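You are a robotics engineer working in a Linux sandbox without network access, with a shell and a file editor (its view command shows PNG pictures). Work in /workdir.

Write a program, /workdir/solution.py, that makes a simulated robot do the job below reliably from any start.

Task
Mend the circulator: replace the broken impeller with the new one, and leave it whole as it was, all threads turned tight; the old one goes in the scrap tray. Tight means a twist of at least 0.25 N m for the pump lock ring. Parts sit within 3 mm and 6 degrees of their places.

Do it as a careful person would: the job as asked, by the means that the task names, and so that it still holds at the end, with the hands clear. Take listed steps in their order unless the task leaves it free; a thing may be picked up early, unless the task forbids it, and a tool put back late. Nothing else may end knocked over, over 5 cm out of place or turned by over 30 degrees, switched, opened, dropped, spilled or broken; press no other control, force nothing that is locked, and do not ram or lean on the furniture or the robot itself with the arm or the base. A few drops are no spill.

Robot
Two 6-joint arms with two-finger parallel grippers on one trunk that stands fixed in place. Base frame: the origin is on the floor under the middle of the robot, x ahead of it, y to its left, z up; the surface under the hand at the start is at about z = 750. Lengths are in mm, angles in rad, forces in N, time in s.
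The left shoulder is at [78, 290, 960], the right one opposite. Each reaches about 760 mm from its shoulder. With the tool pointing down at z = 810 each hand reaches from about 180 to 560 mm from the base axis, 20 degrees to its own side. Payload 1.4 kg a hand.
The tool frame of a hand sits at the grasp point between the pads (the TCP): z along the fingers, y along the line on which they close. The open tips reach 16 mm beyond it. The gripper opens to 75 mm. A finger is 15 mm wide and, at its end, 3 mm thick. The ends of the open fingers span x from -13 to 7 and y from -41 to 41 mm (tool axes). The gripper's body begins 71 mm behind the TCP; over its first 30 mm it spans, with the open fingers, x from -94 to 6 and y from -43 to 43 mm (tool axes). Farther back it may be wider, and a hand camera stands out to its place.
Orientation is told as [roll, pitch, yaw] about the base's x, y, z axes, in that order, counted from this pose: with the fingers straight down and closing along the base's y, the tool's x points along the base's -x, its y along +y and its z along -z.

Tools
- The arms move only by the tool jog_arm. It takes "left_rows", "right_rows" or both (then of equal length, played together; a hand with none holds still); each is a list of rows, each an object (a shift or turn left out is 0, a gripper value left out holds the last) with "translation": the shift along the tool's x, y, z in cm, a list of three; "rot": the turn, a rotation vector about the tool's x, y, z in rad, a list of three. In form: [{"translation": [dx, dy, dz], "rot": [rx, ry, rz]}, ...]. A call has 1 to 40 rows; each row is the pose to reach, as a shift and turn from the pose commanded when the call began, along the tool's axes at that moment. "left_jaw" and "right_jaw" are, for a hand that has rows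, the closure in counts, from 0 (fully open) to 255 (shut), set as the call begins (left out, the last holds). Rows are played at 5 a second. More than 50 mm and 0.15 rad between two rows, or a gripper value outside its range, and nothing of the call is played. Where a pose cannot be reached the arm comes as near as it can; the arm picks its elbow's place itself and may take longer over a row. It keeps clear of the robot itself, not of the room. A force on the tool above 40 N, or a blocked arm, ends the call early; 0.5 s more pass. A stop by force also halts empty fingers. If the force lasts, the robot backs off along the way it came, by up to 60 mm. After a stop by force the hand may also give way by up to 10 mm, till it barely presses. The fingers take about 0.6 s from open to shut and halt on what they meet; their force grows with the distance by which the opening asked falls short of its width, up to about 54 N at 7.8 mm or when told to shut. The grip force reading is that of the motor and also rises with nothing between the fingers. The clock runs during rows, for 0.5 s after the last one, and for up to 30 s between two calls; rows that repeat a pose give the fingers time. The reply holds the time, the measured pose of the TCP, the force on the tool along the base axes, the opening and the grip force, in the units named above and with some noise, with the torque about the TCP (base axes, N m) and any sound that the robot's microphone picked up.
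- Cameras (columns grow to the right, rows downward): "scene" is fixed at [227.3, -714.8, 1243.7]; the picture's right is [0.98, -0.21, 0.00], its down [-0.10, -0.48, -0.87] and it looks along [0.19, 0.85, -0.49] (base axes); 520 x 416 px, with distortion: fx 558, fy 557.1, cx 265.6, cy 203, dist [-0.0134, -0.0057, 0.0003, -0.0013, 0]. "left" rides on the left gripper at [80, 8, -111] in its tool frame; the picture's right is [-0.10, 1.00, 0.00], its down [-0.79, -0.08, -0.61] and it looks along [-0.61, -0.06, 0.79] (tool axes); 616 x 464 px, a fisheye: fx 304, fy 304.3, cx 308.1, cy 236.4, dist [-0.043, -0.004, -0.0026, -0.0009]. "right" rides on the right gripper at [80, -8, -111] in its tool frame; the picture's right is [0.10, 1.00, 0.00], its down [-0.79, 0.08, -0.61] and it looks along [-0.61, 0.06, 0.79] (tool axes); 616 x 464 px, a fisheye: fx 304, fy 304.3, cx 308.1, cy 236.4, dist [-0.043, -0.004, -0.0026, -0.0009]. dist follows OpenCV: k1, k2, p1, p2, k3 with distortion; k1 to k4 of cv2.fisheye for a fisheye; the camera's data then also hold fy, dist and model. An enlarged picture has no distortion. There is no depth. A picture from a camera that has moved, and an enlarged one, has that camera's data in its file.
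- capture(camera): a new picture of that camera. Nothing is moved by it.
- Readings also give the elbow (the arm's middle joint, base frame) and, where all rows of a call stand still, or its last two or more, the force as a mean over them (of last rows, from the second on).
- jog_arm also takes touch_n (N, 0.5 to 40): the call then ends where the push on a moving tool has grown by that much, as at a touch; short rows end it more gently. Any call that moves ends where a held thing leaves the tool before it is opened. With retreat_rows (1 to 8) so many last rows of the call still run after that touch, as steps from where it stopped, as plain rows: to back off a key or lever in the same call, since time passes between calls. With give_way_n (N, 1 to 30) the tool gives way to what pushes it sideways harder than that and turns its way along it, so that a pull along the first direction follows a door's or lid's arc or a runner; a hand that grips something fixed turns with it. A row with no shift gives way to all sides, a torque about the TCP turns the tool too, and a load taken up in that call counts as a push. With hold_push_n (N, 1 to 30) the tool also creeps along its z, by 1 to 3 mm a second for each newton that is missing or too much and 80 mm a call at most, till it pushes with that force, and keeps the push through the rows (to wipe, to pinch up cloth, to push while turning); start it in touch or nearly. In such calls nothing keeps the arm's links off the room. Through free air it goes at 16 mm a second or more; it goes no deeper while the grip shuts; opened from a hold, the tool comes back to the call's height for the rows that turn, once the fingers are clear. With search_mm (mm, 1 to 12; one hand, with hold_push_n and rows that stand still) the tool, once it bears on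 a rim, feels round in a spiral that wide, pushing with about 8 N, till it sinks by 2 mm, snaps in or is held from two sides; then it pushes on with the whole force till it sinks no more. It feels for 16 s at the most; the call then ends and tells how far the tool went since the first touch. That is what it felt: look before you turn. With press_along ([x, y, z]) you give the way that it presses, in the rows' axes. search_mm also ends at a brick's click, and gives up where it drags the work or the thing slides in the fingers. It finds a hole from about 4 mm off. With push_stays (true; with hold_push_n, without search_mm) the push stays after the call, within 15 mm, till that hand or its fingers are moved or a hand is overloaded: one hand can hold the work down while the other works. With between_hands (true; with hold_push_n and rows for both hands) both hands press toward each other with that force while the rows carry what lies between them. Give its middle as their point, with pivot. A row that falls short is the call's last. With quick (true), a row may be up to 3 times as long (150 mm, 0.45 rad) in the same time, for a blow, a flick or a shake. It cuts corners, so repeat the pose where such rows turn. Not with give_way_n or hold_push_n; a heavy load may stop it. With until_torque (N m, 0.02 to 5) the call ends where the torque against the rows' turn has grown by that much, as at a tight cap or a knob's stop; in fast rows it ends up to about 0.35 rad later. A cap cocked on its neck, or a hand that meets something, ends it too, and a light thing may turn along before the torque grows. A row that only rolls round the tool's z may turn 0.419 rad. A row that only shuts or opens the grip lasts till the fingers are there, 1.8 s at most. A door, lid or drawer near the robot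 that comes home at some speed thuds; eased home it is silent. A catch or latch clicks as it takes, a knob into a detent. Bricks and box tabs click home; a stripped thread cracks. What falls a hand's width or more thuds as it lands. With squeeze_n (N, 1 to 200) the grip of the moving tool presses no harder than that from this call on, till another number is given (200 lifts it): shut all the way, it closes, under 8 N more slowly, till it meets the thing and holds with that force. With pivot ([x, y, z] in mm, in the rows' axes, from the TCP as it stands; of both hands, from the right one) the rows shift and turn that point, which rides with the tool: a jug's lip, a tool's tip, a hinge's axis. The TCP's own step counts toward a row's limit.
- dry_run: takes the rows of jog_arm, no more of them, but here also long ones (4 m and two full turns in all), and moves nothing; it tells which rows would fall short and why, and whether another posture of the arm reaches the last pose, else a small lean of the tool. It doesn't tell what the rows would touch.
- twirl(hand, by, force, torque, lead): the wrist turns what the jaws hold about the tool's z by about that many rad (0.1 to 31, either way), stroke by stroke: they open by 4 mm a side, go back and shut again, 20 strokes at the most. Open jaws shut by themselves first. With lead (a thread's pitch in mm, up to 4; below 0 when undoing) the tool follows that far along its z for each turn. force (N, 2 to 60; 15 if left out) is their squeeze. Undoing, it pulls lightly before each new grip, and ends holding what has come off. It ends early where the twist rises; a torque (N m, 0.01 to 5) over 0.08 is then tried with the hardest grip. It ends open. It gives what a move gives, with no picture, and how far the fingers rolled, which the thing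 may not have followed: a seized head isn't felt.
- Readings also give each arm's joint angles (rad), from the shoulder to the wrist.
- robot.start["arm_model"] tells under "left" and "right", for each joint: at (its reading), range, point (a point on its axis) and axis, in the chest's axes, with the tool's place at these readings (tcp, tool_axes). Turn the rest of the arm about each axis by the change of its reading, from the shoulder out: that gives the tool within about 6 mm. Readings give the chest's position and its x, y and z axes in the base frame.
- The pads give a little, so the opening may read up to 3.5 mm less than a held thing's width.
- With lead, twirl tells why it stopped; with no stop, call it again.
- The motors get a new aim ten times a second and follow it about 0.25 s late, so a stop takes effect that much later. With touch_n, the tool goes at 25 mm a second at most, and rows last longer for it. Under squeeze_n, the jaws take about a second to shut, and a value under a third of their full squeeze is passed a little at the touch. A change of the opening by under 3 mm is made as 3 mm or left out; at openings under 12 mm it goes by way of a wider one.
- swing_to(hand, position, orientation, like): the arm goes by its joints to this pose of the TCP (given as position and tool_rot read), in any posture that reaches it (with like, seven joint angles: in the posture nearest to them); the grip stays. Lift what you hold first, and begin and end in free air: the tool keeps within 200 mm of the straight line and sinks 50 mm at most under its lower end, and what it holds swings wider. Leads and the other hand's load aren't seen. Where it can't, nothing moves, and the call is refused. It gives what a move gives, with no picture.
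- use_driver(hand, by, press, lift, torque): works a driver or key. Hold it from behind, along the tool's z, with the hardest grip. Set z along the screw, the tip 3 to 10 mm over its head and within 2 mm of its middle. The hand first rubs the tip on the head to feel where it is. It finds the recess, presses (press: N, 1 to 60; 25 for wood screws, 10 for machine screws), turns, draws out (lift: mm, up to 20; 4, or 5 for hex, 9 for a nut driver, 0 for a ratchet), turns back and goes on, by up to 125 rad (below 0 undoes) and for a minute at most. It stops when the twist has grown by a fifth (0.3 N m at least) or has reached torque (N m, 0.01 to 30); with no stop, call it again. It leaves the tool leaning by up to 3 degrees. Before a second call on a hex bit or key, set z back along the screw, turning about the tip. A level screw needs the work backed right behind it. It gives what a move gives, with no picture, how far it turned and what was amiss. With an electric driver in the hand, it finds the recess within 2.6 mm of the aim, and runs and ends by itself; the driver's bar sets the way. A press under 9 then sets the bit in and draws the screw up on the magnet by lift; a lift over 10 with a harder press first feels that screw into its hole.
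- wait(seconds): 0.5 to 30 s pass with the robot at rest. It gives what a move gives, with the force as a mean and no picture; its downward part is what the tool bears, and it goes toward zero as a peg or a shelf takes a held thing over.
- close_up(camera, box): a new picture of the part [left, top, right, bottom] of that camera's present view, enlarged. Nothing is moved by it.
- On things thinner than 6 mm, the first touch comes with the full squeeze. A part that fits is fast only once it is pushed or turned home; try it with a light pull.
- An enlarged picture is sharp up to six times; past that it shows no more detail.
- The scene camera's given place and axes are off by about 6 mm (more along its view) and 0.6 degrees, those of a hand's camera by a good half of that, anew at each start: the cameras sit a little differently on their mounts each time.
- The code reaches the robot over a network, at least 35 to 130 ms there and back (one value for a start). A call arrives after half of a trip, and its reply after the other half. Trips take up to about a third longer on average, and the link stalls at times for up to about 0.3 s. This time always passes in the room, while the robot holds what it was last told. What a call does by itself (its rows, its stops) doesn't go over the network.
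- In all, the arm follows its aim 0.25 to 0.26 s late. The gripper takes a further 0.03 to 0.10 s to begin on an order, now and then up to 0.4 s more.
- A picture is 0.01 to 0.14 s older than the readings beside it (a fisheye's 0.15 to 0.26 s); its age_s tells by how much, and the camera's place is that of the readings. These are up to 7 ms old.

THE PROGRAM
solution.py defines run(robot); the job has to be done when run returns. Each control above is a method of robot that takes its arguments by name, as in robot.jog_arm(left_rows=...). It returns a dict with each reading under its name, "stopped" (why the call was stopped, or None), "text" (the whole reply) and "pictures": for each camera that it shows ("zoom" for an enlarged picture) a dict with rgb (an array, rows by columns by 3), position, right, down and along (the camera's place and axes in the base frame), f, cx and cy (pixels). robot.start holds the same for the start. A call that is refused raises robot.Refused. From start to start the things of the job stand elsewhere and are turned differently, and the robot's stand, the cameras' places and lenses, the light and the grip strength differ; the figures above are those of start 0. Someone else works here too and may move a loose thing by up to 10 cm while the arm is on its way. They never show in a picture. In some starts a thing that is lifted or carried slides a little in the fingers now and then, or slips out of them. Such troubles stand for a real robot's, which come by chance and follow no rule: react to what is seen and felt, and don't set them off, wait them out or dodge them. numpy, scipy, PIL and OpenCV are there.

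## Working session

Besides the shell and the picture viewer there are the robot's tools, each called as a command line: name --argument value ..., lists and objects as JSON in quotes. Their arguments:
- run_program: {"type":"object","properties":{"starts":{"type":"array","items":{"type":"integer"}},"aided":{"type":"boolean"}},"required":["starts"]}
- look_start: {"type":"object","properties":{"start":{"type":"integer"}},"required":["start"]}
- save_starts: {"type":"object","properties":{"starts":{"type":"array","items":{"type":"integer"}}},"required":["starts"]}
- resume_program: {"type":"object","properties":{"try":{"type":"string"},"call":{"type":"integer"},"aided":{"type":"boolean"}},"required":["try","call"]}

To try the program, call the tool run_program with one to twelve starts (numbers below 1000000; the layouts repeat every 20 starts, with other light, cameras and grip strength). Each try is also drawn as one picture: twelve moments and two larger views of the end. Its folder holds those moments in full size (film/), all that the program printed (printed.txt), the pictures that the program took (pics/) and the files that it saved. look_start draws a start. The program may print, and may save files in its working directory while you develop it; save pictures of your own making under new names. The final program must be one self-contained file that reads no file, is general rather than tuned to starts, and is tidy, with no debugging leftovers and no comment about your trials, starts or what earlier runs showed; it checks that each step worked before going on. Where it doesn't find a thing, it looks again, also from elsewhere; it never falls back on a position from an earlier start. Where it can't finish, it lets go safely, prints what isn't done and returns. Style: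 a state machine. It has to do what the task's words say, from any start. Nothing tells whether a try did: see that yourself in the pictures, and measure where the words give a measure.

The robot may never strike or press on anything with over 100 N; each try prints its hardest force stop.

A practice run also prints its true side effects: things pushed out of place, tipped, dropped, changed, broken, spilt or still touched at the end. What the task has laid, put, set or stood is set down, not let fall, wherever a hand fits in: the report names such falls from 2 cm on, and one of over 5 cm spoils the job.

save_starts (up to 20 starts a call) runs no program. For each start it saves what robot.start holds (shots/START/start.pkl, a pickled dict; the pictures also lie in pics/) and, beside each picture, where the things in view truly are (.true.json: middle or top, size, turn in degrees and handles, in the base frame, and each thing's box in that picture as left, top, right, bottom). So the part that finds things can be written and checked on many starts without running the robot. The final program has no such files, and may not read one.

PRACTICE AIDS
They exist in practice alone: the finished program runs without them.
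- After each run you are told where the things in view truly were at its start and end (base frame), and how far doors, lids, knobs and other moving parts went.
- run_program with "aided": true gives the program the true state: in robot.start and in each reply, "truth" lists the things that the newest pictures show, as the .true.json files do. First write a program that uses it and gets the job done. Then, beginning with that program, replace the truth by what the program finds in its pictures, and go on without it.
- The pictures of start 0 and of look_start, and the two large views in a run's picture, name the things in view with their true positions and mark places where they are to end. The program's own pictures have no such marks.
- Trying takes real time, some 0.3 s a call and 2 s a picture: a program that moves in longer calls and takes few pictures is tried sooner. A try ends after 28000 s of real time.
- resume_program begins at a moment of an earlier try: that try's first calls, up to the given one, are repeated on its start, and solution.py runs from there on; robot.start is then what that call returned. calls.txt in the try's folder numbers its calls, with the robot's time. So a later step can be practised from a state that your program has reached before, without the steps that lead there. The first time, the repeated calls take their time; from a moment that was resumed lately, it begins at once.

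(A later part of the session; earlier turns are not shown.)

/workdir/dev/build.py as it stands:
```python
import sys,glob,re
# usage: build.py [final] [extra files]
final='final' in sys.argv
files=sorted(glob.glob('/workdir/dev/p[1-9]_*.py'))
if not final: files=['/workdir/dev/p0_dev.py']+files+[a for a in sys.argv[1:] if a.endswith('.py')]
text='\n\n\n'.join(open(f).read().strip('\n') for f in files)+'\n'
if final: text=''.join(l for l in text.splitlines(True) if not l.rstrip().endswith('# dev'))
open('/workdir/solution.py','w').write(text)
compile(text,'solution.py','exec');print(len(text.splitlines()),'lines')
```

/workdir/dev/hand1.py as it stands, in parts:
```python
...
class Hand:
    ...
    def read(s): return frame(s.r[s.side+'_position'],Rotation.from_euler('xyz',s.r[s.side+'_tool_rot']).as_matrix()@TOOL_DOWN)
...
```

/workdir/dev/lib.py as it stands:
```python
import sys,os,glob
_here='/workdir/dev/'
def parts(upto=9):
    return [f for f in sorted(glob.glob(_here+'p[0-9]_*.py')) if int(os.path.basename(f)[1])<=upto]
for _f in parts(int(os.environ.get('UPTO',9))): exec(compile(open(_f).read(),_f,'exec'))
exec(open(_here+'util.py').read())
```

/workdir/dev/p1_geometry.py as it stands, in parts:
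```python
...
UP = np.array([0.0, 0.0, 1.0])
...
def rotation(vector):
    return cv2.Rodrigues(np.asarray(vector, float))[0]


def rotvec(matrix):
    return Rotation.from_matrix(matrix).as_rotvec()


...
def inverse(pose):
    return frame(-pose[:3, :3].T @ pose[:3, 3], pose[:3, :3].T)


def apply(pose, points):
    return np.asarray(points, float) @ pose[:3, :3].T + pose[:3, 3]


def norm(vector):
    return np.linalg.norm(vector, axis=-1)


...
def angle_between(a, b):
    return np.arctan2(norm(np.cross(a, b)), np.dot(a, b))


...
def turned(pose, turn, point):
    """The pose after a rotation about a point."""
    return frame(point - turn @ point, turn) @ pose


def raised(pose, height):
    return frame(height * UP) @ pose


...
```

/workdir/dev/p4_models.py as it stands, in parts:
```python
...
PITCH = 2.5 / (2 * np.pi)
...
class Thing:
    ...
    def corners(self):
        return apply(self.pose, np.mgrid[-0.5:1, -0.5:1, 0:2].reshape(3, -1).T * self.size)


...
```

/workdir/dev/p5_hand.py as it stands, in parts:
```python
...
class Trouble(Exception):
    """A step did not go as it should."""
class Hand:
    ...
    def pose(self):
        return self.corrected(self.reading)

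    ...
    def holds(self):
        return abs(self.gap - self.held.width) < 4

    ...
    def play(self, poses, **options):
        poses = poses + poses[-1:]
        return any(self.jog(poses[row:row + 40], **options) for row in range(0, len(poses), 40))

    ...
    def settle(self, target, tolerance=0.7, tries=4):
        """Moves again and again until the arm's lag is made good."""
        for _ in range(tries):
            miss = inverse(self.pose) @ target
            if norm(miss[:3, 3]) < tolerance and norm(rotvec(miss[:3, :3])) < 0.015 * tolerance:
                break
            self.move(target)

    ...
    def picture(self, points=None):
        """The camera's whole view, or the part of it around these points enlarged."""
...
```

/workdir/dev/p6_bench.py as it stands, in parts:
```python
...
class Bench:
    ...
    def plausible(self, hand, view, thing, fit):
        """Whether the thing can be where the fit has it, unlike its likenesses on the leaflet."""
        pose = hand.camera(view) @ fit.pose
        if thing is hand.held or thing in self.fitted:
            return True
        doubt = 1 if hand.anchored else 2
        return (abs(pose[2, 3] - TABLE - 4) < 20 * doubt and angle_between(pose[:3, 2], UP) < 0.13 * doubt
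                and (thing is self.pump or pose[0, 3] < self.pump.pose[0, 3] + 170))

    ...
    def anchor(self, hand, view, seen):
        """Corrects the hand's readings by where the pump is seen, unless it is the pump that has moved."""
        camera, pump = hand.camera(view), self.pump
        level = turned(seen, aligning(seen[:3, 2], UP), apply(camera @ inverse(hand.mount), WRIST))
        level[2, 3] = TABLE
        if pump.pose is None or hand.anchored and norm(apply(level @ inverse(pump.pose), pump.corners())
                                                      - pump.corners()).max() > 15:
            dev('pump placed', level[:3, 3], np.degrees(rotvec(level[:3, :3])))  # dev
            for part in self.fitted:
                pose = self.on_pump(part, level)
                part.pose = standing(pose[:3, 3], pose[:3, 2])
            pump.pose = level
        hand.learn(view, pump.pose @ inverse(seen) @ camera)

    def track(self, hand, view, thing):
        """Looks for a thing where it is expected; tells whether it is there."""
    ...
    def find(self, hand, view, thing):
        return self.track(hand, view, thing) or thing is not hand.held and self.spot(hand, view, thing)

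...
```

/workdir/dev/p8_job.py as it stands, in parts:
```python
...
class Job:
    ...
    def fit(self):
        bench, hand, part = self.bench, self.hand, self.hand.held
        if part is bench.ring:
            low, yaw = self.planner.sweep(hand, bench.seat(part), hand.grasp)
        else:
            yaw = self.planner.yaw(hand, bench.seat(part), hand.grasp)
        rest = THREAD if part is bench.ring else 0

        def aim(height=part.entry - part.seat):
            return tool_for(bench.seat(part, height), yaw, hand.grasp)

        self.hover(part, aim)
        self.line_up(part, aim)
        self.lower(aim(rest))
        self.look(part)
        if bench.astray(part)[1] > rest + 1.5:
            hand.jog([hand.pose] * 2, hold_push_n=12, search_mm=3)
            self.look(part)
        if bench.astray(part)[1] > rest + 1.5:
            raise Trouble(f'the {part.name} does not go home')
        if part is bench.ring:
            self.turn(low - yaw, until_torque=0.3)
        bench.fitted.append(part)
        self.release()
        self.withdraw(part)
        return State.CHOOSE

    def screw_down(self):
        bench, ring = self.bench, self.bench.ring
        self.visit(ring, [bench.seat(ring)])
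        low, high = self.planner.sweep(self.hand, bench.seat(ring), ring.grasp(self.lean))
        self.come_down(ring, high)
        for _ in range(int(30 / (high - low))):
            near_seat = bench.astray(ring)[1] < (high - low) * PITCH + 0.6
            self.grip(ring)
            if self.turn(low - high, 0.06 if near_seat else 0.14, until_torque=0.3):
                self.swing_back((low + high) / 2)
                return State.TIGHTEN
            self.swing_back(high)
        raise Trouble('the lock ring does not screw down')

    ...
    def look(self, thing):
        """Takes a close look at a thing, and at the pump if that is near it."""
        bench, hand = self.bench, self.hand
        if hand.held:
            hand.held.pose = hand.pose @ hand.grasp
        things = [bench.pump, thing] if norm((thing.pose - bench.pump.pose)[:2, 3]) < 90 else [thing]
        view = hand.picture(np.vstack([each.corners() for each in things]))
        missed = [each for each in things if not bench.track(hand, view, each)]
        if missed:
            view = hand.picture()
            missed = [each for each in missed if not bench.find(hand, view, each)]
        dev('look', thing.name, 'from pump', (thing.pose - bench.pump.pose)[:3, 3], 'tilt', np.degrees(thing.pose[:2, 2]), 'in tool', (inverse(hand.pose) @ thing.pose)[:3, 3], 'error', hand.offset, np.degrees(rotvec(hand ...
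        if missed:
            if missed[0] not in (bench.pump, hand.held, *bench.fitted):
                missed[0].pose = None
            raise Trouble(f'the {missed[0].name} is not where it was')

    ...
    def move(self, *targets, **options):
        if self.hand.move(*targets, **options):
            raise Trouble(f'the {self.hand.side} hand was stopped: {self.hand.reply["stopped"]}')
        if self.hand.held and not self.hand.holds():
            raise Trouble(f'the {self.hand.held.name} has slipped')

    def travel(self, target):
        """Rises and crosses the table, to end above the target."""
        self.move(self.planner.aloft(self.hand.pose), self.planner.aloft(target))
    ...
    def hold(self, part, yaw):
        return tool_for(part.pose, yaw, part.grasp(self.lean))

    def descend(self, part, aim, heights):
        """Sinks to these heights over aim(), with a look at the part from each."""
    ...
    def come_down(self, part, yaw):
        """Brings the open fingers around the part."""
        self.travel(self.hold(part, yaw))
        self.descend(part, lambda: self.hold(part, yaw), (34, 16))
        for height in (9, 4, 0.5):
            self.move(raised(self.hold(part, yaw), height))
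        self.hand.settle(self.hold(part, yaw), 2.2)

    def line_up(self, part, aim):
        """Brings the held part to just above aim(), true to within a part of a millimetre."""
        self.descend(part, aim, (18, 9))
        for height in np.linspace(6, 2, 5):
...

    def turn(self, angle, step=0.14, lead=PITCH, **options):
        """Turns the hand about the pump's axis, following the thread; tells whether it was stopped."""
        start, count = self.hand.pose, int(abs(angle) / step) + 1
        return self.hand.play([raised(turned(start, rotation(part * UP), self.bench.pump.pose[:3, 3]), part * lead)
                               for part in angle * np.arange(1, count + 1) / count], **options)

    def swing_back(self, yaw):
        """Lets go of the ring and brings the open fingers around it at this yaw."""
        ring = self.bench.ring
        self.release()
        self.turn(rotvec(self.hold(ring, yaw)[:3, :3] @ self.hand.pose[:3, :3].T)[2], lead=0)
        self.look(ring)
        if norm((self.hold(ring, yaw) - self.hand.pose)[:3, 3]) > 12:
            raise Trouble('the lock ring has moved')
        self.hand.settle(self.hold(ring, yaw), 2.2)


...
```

```bash
cd /workdir; python3 - <<'EOF'
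import re
s=open('dev/p8_job.py').read()
def rep(a,b):
    global s
    assert s.count(a)==1,(s.count(a),a)
    s=s.replace(a,b)
rep('''        things = [bench.pump, thing] if norm((thing.pose - bench.pump.pose)[:2, 3]) < 90 else [thing]
        view = hand.picture(np.vstack([each.corners() for each in things]))
        missed = [each for each in things if not bench.track(hand, view, each)]
        if missed:
            view = hand.picture()
            missed = [each for each in missed if not bench.find(hand, view, each)]
''','''        things = [bench.pump, thing] if norm((thing.pose - bench.pump.pose)[:2, 3]) < 90 else [thing]
        things = [each for each in things if each is not hand.held]
        view = hand.picture(np.vstack([each.corners() for each in things]))
        missed = [each for each in things if not bench.track(hand, view, each)]
        if missed:
            view = hand.picture()
            missed = [each for each in missed if not bench.find(hand, view, each)]
        if thing is hand.held:
            thing.pose = hand.pose @ hand.grasp
            bench.track(hand, hand.picture(thing.corners()), thing)
''')
rep("if missed[0] not in (bench.pump, hand.held, *bench.fitted):","if missed[0] not in (bench.pump, *bench.fitted):")
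rep('''        if self.hand.held and not self.hand.holds():
            raise Trouble(f'the {self.hand.held.name} has slipped')
''','''        if self.hand.held and not self.hand.holds():
            raise Trouble(f'the {self.hand.held.name} has slipped')
        if norm((targets[-1] - self.hand.pose)[:3, 3]) > 25:
            raise Trouble(f'the {self.hand.side} hand falls short')
''')
rep('''        self.descend(part, lambda: self.hold(part, yaw), (34, 16))
        for height in (9, 4, 0.5):
            self.move(raised(self.hold(part, yaw), height))
        self.hand.settle(self.hold(part, yaw), 2.2)
''','''        self.descend(part, lambda: self.hold(part, yaw), (34, 16))
        self.straddle(self.hold(part, yaw))

    def straddle(self, target):
        for height in (8, 3.5, 0.5):
            self.move(raised(target, height))
        self.hand.settle(target, 2.2)
''')
rep('''        self.turn(rotvec(self.hold(ring, yaw)[:3, :3] @ self.hand.pose[:3, :3].T)[2], lead=0)
        self.look(ring)
        if norm((self.hold(ring, yaw) - self.hand.pose)[:3, 3]) > 12:
            raise Trouble('the lock ring has moved')
        self.hand.settle(self.hold(ring, yaw), 2.2)
''','''        self.move(raised(self.hand.pose, 26), raised(self.hold(ring, yaw), 24), stride=13)
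        self.descend(ring, lambda: self.hold(ring, yaw), (14,))
        self.straddle(self.hold(ring, yaw))
''')
rep('''    def turn(self, angle, step=0.14, lead=PITCH, **options):
        """Turns the hand about the pump's axis, following the thread; tells whether it was stopped."""
        start, count = self.hand.pose, int(abs(angle) / step) + 1
        return self.hand.play([raised(turned(start, rotation(part * UP), self.bench.pump.pose[:3, 3]), part * lead)
                               for part in angle * np.arange(1, count + 1) / count], **options)
''','''    def turn(self, angle, step=0.14, sink=0.0, **options):
        """Turns the hand about the pump's axis, following the thread; tells whether it was stopped."""
        start, count = raised(self.hand.pose, -sink), int(abs(angle) / step) + 1
        return self.hand.play([raised(turned(start, rotation(part * UP), self.bench.pump.pose[:3, 3]), part * PITCH)
                               for part in angle * np.arange(1, count + 1) / count], **options)
''')
rep("self.turn(low - yaw, until_torque=0.3)","self.turn(low - yaw, sink=6, until_torque=0.3)")
rep("if self.turn(low - high, 0.06 if near_seat else 0.14, until_torque=0.3):","if self.turn(low - high, 0.06 if near_seat else 0.14, 3, until_torque=0.3):")
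open('dev/p8_job.py','w').write(s)
s=open('dev/p6_bench.py').read()
rep('''        if pump.pose is None or hand.anchored and norm(apply(level @ inverse(pump.pose), pump.corners())
                                                      - pump.corners()).max() > 15:
''','''        if pump.pose is None or hand.anchored and (norm((level - pump.pose)[:3, 3]) > 20
                                                   or angle_between(level[:3, 0], pump.pose[:3, 0]) > 0.12):
''')
rep('''        doubt = 1 if hand.anchored else 2
''','''        if any(norm((other.pose - pose)[:3, 3]) < 15 for other in (self.old, self.new)
               if isinstance(thing, Part) and other is not thing and other.pose is not None):
            return False
        doubt = 1 if hand.anchored else 2
''')
open('dev/p6_bench.py','w').write(s)
EOF
python3 dev/build.py; cat /tmp/t4.py | head -40
```

```text
1320 lines
exec(open('/workdir/dev/lib.py').read())
import time,types
DEV['save']=False
ims=[];maps=[]
for st in [int(a) for a in sys.argv[1:]]:
    robot=types.SimpleNamespace(start=start(st));B=Bench();T=truths(st);print('== start',st,[ (n,T[n]['centre'],T[n]['yaw']) for n in ('circulator motor','scrap tray','new impeller')])
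    for side,n in (('left','003'),('right','011')):
        h=Hand(robot,side);v=View(load(f'/workdir/runs/015_start{st}/pics/{n}_{side}.png'));t0=time.time()
        h.calibrate(v)
        ok=B.spot(h,v,B.pump)
        if not ok: print('NO PUMP');ims.append(v.over);continue
        for t in (B.tray,B.new):
            if t.pose is None and B.spot(h,v,t): print('   found',t.name,t.pose[:3,3],np.degrees(rotvec(t.pose[:3,:3])))
        B.map_table(h,View(robot.start['pictures'][side]));B.map_table(h,v)
        print('   time %.1f'%(time.time()-t0),h.offset,np.degrees(rotvec(h.twist)));ims.append(v.over)
    r=B.room(B.ring);im=np.dstack([B.bare*120,B.bare*120+(r>45)*135,B.bare*120]).astype(np.uint8)
    ims.append(cv2.resize(im[::-1,::-1],(616,464),interpolation=cv2.INTER_NEAREST))
sheet(ims,3,'/tmp/m.png')
```

```bash
cd /workdir; sed -i "s/^DEV\['save'\]=False/DEV['save']=False;DEV['log']=sys.stdout/" /tmp/t4.py; python3 /tmp/t4.py 0 1 2 3 5 7 9 11 14 16 18 19 2>&1 | cut -c1-170 | grep -v "^   time\|placed"
```

```text
== start 0 [('circulator motor', [446.0, -18.0, 792.0], -93.0), ('scrap tray', [438.0, -187.0, 764.0], -84.0), ('new impeller', [429.0, 208.0, 772.0], 146.0)]
   calibrate left 0.96 [ 0.2  -5.89 -0.27]
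   fit 1 (001) pump 0.71 316
   fit 2 (001) scrap tray 0.84 199
   found scrap tray [ 443.96 -186.96  745.69] [ 0.29 -0.59 96.05]
   fit 3 (001) new impeller 0.94 103
   found new impeller [431.51 213.   761.68] [ 1.21 -2.29  0.  ]
   calibrate right 0.91 [ 1.36 -0.27  0.37]
   fit 4 (004) pump 0.92 341
== start 1 [('circulator motor', [476.0, 117.0, 792.0], -82.0), ('scrap tray', [416.0, -70.0, 764.0], -90.0), ('new impeller', [459.0, 281.0, 772.0], 75.0)]
   calibrate left 0.94 [-2.14  1.14 -0.06]
   fit 5 (005) pump 0.82 351
   fit 6 (005) scrap tray 0.88 224
   found scrap tray [411.79 -83.81 746.25] [-0.16 -1.04 88.25]
   fit 7 (005) new impeller 0.91 99
   found new impeller [463.6  270.58 762.38] [ 0.15 -0.43  0.  ]
   calibrate right 0.96 [ 8.62  1.39 -5.24]
   fit 8 (008) pump 0.83 323
== start 2 [('circulator motor', [453.0, -13.0, 792.0], -97.0), ('scrap tray', [398.0, -193.0, 764.0], -80.0), ('new impeller', [384.0, 154.0, 772.0], -23.0)]
   calibrate left 0.85 [ 1.45 -0.98 -2.74]
   fit 9 (009) pump 0.79 344
   fit 10 (009) scrap tray 0.93 237
   found scrap tray [ 406.59 -195.97  748.77] [ 0.18 -0.46 98.26]
   fit 11 (009) new impeller 0.9 98
   found new impeller [399.91 154.8  762.07] [ 0.51 -0.12  0.  ]
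   calibrate right 0.89 [ 1.53  0.93 -3.35]
   fit 12 (012) pump 0.96 354
== start 3 [('circulator motor', [415.0, -14.0, 792.0], -83.0), ('scrap tray', [477.0, -192.0, 764.0], -89.0), ('new impeller', [452.0, 173.0, 772.0], -102.0)]
   calibrate left 0.94 [-2.14 -0.24  1.3 ]
   fit 13 (013) pump 0.85 388
   fit 14 (013) scrap tray 0.87 207
   found scrap tray [ 481.31 -205.81  747.91] [  0.93  -0.72 -90.43]
   fit 15 (013) new impeller 0.95 105
   found new impeller [464.16 164.4  756.04] [-0.39 -0.12  0.  ]
   calibrate right 0.96 [0.32 2.52 4.03]
   fit 16 (016) pump 0.91 389
== start 5 [('circulator motor', [486.0, 34.0, 792.0], -87.0), ('scrap tray', [384.0, -154.0, 764.0], -89.0), ('new impeller', [428.0, 236.0, 772.0], -77.0)]
   calibrate left 0.95 [4.19 0.12 0.5 ]
   fit 17 (017) pump 0.89 385
   fit 18 (017) scrap tray 0.87 222
   found scrap tray [ 417.7  -161.98  734.93] [-0.29  4.97 88.22]
   fit 19 (017) new impeller 0.98 107
   found new impeller [443.36 245.51 760.06] [0.67 0.79 0.  ]
   calibrate right 0.89 [ 5.77  1.26 -1.08]
   fit 20 (020) pump 0.9 340
== start 7 [('circulator motor', [387.0, 99.0, 792.0], -97.0), ('scrap tray', [401.0, -86.0, 764.0], -83.0), ('new impeller', [425.0, 302.0, 772.0], -76.0)]
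   calibrate left 0.93 [-4.1  -0.76  2.89]
   fit 21 (021) pump 0.95 401
   fit 22 (021) scrap tray 0.88 226
   found scrap tray [417.74 -86.23 746.01] [  1.02  -1.37 -84.07]
   fit 23 (021) new impeller 0.96 106
   found new impeller [439.99 306.18 761.06] [-0.55 -0.14  0.  ]
   calibrate right 0.9 [-3.06 -1.76  2.17]
   fit 24 (024) pump 0.96 379
== start 9 [('circulator motor', [477.0, -56.0, 792.0], -75.0), ('scrap tray', [373.0, -228.0, 764.0], -90.0), ('new impeller', [421.0, 129.0, 772.0], -90.0)]
   calibrate left 0.86 [ 2.74  0.89 -1.03]
   fit 25 (025) pump 0.85 389
   fit 26 (025) scrap tray 0.95 244
   found scrap tray [ 394.31 -227.7   747.7 ] [  0.53  -0.68 -89.12]
   fit 27 (025) new impeller 0.96 105
   found new impeller [435.74 134.16 757.24] [0.56 0.41 0.  ]
   calibrate right 0.9 [ 9.91 -2.53 -4.99]
   fit 28 (028) pump 0.87 378
== start 11 [('circulator motor', [416.0, 9.0, 792.0], -76.0), ('scrap tray', [436.0, -190.0, 764.0], -94.0), ('new impeller', [470.0, 211.0, 772.0], -88.0)]
   calibrate left 0.99 [ 2.56 -0.22  0.71]
   fit 29 (029) pump 0.91 419
   fit 30 (029) scrap tray 0.88 225
   found scrap tray [ 440.81 -199.45  745.61] [  1.04  -1.01 -95.39]
   fit 31 (029) new impeller 0.99 108
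   found new impeller [479.55 206.88 759.89] [0.44 0.35 0.  ]
   calibrate right 0.96 [ 1.65 -1.96 -3.95]
   fit 32 (032) pump 0.87 389
== start 14 [('circulator motor', [451.0, 64.0, 792.0], -86.0), ('scrap tray', [459.0, -151.0, 764.0], -91.0), ('new impeller', [506.0, 193.0, 772.0], -164.0)]
   calibrate left 0.98 [ 0.91 -3.87 -0.45]
   fit 33 (033) pump 0.93 406
   fit 34 (033) scrap tray 0.89 227
   found scrap tray [ 482.86 -157.76  737.53] [ 0.18  4.5  86.85]
   fit 35 (033) new impeller 0.94 103
   found new impeller [513.39 201.48 756.3 ] [0.38 0.56 0.  ]
   calibrate right 0.92 [ 1.11  0.96 -2.39]
   fit 36 (036) pump 0.88 328
== start 16 [('circulator motor', [405.0, 20.0, 792.0], -94.0), ('scrap tray', [443.0, -176.0, 764.0], -109.0), ('new impeller', [446.0, 217.0, 772.0], -110.0)]
   calibrate left 0.95 [ 3.36 -2.4  -1.58]
   fit 37 (037) pump 0.88 406
   fit 38 (037) scrap tray 0.93 239
   found scrap tray [ 460.15 -198.68  739.06] [ 2.66  4.   67.61]
   fit 39 (037) new impeller 0.91 99
   found new impeller [455.52 212.51 758.64] [0.79 0.46 0.  ]
   calibrate right 0.93 [-2.78  0.55  1.61]
   fit 40 (040) pump 0.96 375
== start 18 [('circulator motor', [384.0, 8.0, 792.0], -99.0), ('scrap tray', [417.0, -177.0, 764.0], -89.0), ('new impeller', [489.0, 190.0, 772.0], 153.0)]
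   calibrate left 0.97 [1.44 0.5  4.76]
   fit 41 (041) pump 0.91 412
   fit 42 (041) scrap tray 0.89 225
   found scrap tray [ 419.69 -182.21  749.29] [-0.86 -0.64 91.09]
   fit 43 (041) new impeller 0.86 94
   found new impeller [493.55 188.96 756.34] [0.3  0.42 0.  ]
   calibrate right 0.94 [ 1.56 -1.39  3.64]
   fit 44 (044) pump 0.93 359
== start 19 [('circulator motor', [419.0, -45.0, 792.0], -64.0), ('scrap tray', [459.0, -229.0, 764.0], -96.0), ('new impeller', [469.0, 102.0, 772.0], 84.0)]
   calibrate left 0.98 [ 4.71  0.89 -3.75]
   fit 45 (045) pump 0.9 434
   fit 46 (045) scrap tray 0.88 209
   found scrap tray [ 492.41 -233.79  744.53] [-1.22 -1.39 84.9 ]
   fit 47 (045) new impeller 0.96 105
   found new impeller [490.43 105.09 760.06] [0.9  0.68 0.  ]
   calibrate right 0.96 [ 1.59 -3.78 -2.75]
   fit 48 (048) pump 0.99 390
```

run_program --starts '[4,0,5,15]' --aided true

```text
start 4: the program ran to its end; ended at 620 s after 382 calls; force stops 0; side effects: none; picture: runs/018_start4/film.png
truly, at the start (base frame, mm): circulator motor middle [373.0, 4.0, 792.0], turned -97.0 degrees; new impeller middle [374.0, 192.0, 772.0], turned -93.0 degrees; pump cover middle [373.0, 4.0, 841.0], turned -97.0 degrees; pump lock ring middle [373.0, 4.0, 828.0], turned -97.0 degrees; scrap top [420.0, -193.0, 754.0], turned -82.0 degrees; impeller board middle [374.0, 192.0, 755.0], turned -93.0 degrees; scrap tray middle [420.0, -193.0, 764.0], turned -82.0 degrees; circulator leaflet middle [632.0, 67.0, 883.0], turned -88.0 degrees
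truly, at the end (base frame, mm): circulator motor middle [373.0, 4.0, 792.0], turned -97.0 degrees; new impeller middle [374.0, 4.0, 828.0], turned -102.0 degrees; pump cover middle [373.0, 4.0, 841.0], turned -97.0 degrees; pump lock ring middle [373.0, 4.0, 828.0], turned 45.0 degrees; broken impeller middle [426.0, -194.0, 768.0], turned -98.0 degrees; scrap top [420.0, -193.0, 754.0], turned -82.0 degrees; impeller board middle [374.0, 192.0, 755.0], turned -93.0 degrees; scrap tray middle [420.0, -193.0, 764.0], turned -82.0 degrees
truly, parts that move: pizza box lid turns from 90 (shut) to 0 (open) degrees: 0 at the start, 0 to 0 on the way, 0 at the end; pizza box left lid wing turns from 90 (shut) to 0 (open) degrees: 0 at the start, 0 to 0 on the way, 0 at the end
The circulator has its new impeller and is tight; the old one is in the scrap tray.

start 0: the program ran to its end; ended at 887 s after 598 calls; force stops 0; side effects: none; picture: runs/018_start0/film.png
truly, at the start (base frame, mm): circulator motor middle [446.0, -18.0, 792.0], turned -93.0 degrees; new impeller middle [429.0, 208.0, 772.0], turned 146.0 degrees; pump cover middle [446.0, -18.0, 841.0], turned -93.0 degrees; pump lock ring middle [446.0, -18.0, 828.0], turned -93.0 degrees; scrap top [438.0, -187.0, 754.0], turned -84.0 degrees; impeller board middle [414.0, 181.0, 755.0], turned -79.0 degrees; scrap tray middle [438.0, -187.0, 764.0], turned -84.0 degrees; circulator leaflet middle [638.0, 35.0, 883.0], turned -85.0 degrees
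truly, at the end (base frame, mm): circulator motor middle [446.0, -18.0, 792.0], turned -93.0 degrees; new impeller middle [447.0, -18.0, 828.0], turned 150.0 degrees; pump cover middle [446.0, -18.0, 841.0], turned -138.0 degrees; pump lock ring middle [446.0, -18.0, 828.0], turned 63.0 degrees; broken impeller middle [437.0, -186.0, 768.0], turned -94.0 degrees; scrap top [438.0, -187.0, 754.0], turned -84.0 degrees; impeller board middle [414.0, 181.0, 755.0], turned -79.0 degrees; scrap tray middle [438.0, -187.0, 764.0], turned -84.0 degrees
TAKE: the new impeller has moved
FIT: the new impeller does not go home
FIT: the new impeller does not go home
FIT: the new impeller does not go home
FIT: the new impeller does not go home
FIT: the lock ring does not go home
FIT: the right hand falls short
The circulator has its new impeller and is tight; the old one is in the scrap tray.

start 5: the program ran to its end; ended at 751 s after 564 calls; force stops 0; side effects: none; picture: runs/018_start5/film.png
truly, at the start (base frame, mm): circulator motor middle [486.0, 34.0, 792.0], turned -87.0 degrees; new impeller middle [428.0, 236.0, 772.0], turned -77.0 degrees; pump cover middle [486.0, 34.0, 841.0], turned -87.0 degrees; pump lock ring middle [486.0, 34.0, 828.0], turned -87.0 degrees; scrap top [384.0, -154.0, 754.0], turned -89.0 degrees; impeller board middle [428.0, 236.0, 755.0], turned -77.0 degrees; scrap tray middle [384.0, -154.0, 764.0], turned -89.0 degrees; circulator leaflet middle [679.0, 73.0, 883.0], turned -93.0 degrees
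truly, at the end (base frame, mm): circulator motor middle [486.0, 34.0, 792.0], turned -87.0 degrees; new impeller middle [563.0, 26.0, 764.0], turned -52.0 degrees; pump cover middle [337.0, 83.0, 767.0], turned -82.0 degrees; pump lock ring middle [356.0, -20.0, 758.0], turned 79.0 degrees; broken impeller middle [388.0, -156.0, 768.0], turned -104.0 degrees; scrap top [384.0, -154.0, 754.0], turned -89.0 degrees; impeller board middle [428.0, 236.0, 755.0], turned -77.0 degrees; scrap tray middle [384.0, -154.0, 764.0], turned -89.0 degrees
truly, parts that move: pizza box left lid wing turns from 90 (shut) to 0 (open) degrees: 0 at the start, 0 to 0 on the way, 0 at the end; pizza box left back ear turns from 90 (shut) to 0 (open) degrees: 0 at the start, 0 to 0 on the way, 0 at the end
FIT: the new impeller does not go home
FIT: the new impeller does not go home
FIT: the new impeller does not go home
FIT: the new impeller does not go home
FIT: the new impeller does not go home
FIT: the new impeller does not go home
FIT: the new impeller does not go home
FIT: the new impeller does not go home
FIT: the new impeller does not go home
FIT: the new impeller does not go home
FIT: the new impeller does not go home
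FIT: the new impeller does not go home
FIT: the new impeller does not go home
FIT: the new impeller is not where it was
TAKE: the new impeller is not where it was
TAKE: the new impeller is not where it was
TAKE: the new impeller is not where it was
Not finished, because RECOVER was tried too often: the cover is not fitted, the lock ring is not fitted, the lock ring is not tight.

start 15: the program ran to its end; ended at 601 s after 404 calls; force stops 0; side effects: none; picture: runs/018_start15/film.png
truly, at the start (base frame, mm): circulator motor middle [333.0, -15.0, 792.0], turned -93.0 degrees; new impeller middle [453.0, 146.0, 772.0], turned -35.0 degrees; pump cover middle [333.0, -15.0, 841.0], turned -93.0 degrees; pump lock ring middle [333.0, -15.0, 828.0], turned -93.0 degrees; scrap top [369.0, -198.0, 754.0], turned -92.0 degrees; scrap tray middle [369.0, -198.0, 764.0], turned -92.0 degrees; impeller board middle [430.0, 166.0, 755.0], turned -84.0 degrees; circulator leaflet middle [675.0, 13.0, 883.0], turned -95.0 degrees
truly, at the end (base frame, mm): circulator motor middle [330.0, -17.0, 792.0], turned -90.0 degrees; pump cover middle [330.0, -17.0, 841.0], turned -74.0 degrees; pump lock ring middle [330.0, -17.0, 828.0], turned -9.0 degrees; broken impeller middle [372.0, -201.0, 768.0], turned -92.0 degrees; scrap top [369.0, -198.0, 754.0], turned -92.0 degrees; scrap tray middle [369.0, -198.0, 764.0], turned -92.0 degrees; impeller board middle [430.0, 166.0, 755.0], turned -84.0 degrees
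The circulator has its new impeller and is tight; the old one is in the scrap tray.
```

```bash
cd /workdir; grep -v "truth\|   fit " runs/018_start4/log.txt | sed -n '/== FIT new/,/== TAKE cover/p' | cut -c1-260; grep -h "twists" runs/018_*/log.txt
```

```text
== FIT new impeller call 178 t318
      #179 t320 l 10  at [384.1  -9.4 887.2] miss [-0.8 -1.3  3.2] [-0.3 -0.  -0.2] F [2.3, -0.8, -0.4] T [-0.02, 0.03, -0.02] gap 12.8 lee 0.45
   look new impeller from pump [ -3.41  -0.81 107.71] tilt [0.54 0.44] in tool [ 5.09  0.46 28.88] error [  7.12 -16.56  -0.49] [ 1.44 -2.18 -4.13]
      #182 t323 l 2  at [387.4  -7.1 884.5] miss [ 0.2  1.3 -0.7] [-0.1 -0.1  0. ] F [0.0, -0.1, 0.4] T [-0.03, 0.01, -0.01] gap 12.8 lee 0.45
      #183 t324 l 2  at [387.8  -8.5 883.2] miss [ 0.6 -0.1  2. ] [-0.2 -0.2 -0.1] F [-0.4, 0.6, -0.7] T [-0.02, -0.01, -0.02] gap 12.8 lee 0.45
   look new impeller from pump [  0.56  -0.78 104.33] tilt [-0.28 -0.18] in tool [ 5.57 -0.14 28.58] error [  7.19 -16.7   -0.27] [ 1.44 -2.19 -4.12]
      #186 t326 l 2  at [387.7  -8.6 874.7] miss [ 0.4 -0.3 -1.3] [ 0.1 -0.1  0. ] F [-0.7, 0.1, -1.1] T [-0.02, -0.01, -0.01] gap 12.8 lee 0.46
      #187 t327 l 2  at [388.2  -9.4 873.2] miss [ 1.  -1.   1.2] [-0.  -0.2  0. ] F [-0.2, -0.4, 0.8] T [0.02, 0.02, 0.02] gap 12.8 lee 0.47
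   look new impeller from pump [ 0.74 -1.51 94.03] tilt [-0.14  0.06] in tool [ 5.35  0.72 28.76] error [  6.63 -17.79  -0.22] [ 1.51 -2.22 -4.15]
      #190 t329 l 2  at [387.1  -7.6 868. ] miss [-0.1  0.8 -1.3] [ 0.1  0.1 -0. ] F [-0.4, 0.8, 0.6] T [0.01, 0.02, -0.01] gap 12.8 lee 0.47
      #191 t330 l 2  at [387.3  -8.  868.2] miss [ 0.1  0.4 -0.1] [ 0.1  0.1 -0. ] F [0.7, 0.5, -0.7] T [0.01, -0.01, 0.0] gap 12.8 lee 0.47
      #192 t331 l 2  at [387.5  -8.6 867.7] miss [ 0.4 -0.2  0.4] [-0.1 -0.1 -0. ] F [0.7, 0.1, 0.2] T [-0.01, 0.0, -0.02] gap 12.8 lee 0.48
   look new impeller from pump [ 0.63 -0.1  88.44] tilt [ 0.22 -0.16] in tool [ 5.39  0.18 28.45] error [  7.11 -17.46  -0.5 ] [ 1.49 -2.18 -4.18]
      #195 t333 l 2  at [386.1  -8.3 864.4] miss [-1.   0.1 -1.9] [0.1 0.3 0.3] F [0.5, -0.7, -0.7] T [-0.01, -0.02, -0.01] gap 12.8 lee 0.48
      #196 t334 l 2  at [386.8  -8.4 863.9] miss [-0.3  0.  -1.4] [ 0.2  0.1 -0. ] F [0.0, 0.4, 0.2] T [-0.01, 0.05, 0.0] gap 12.8 lee 0.48
   look new impeller from pump [-0.28  0.56 85.3 ] tilt [-0.09 -0.21] in tool [ 5.56  0.22 27.94] error [  7.76 -17.    -0.63] [ 1.53 -2.12 -4.06]
      #199 t338 l 12 {'touch_n': 4} at [387.3  -7.8 845.1] miss [ 0.   0.  12.3] [ 0.   0.2 -0.2] F [0.4, -1.2, -0.3] T [0.0, 0.03, -0.02] gap 12.8 lee 0.50 stopped in row 11 (left hand): the force on the tool changed by as much as was asked; the commanded pos
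      #200 t339 l 6 {'touch_n': 4} at [386.9  -8.  845.3] miss [-0.4 -0.2 12.5] [0. 0. 0.] F [0.9, -0.9, -0.6] T [0.01, 0.02, -0.04] gap 12.8 lee 0.50 stopped in row 3 (left hand): the force on the tool changed by as much as was asked; the commanded pose now l
   look new impeller from pump [ 0.31  0.33 65.67] tilt [ 0.32 -0.34] in tool [ 5.02 -0.03 29.31] error [  8.55 -17.01  -0.53] [ 1.57 -1.97 -4.12]
      #203 t357 l 2 {'hold_push_n': 12, 'search_mm': 3} at [388.   -7.8 843.3] miss [ 0.8  0.  -2.1] [-0.6 -0.3 -1.2] F [-1.5, 0.5, 8.7] T [0.02, -0.11, 0.04] gap 12.8 lee 0.51 the left tool went since the first touch: [0.3, 0.1, -0.7]
   look new impeller from pump [ 0.78 -0.03 65.17] tilt [ 0.91 -0.14] in tool [ 4.98  0.45 28.98] error [  7.98 -17.27   0.76] [ 1.49 -2.01 -4.2 ]
      #206 t360 l 3 {'squeeze_n': 200, 'left_jaw': 167} at [389.5  -9.1 840.2] miss [ 2.  -0.8 -4.4] [ 0.1 -0.1  0.4] F [-1.0, 1.4, 7.6] T [0.12, 0.0, -0.03] gap 25.8 lee 0.51
      #207 t362 l 6  at [389.3  -8.8 872.5] miss [ -0.2   0.3 -19.5] [0.4 0.4 0.7] F [0.2, 0.0, -0.4] T [-0.02, 0.01, -0.01] gap 25.8 lee 0.47
   look new impeller from pump [ 0.55  0.02 64.95] tilt [ 0.39 -0.08] in tool [11.7   0.91 54.9 ] error [  6.79 -17.41  -0.6 ] [ 1.49 -2.16 -4.19]
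== CHOOSE new impeller call 208 t362
== TAKE cover call 208 t362
   twists [0.0, 0.19, 0.33, 0.45, 0.49, 0.63]
   twists [0.0, 0.22, 0.42, 0.45, 0.58]
   twists [0.0, 0.3, 0.4, 0.54, 0.61]
```

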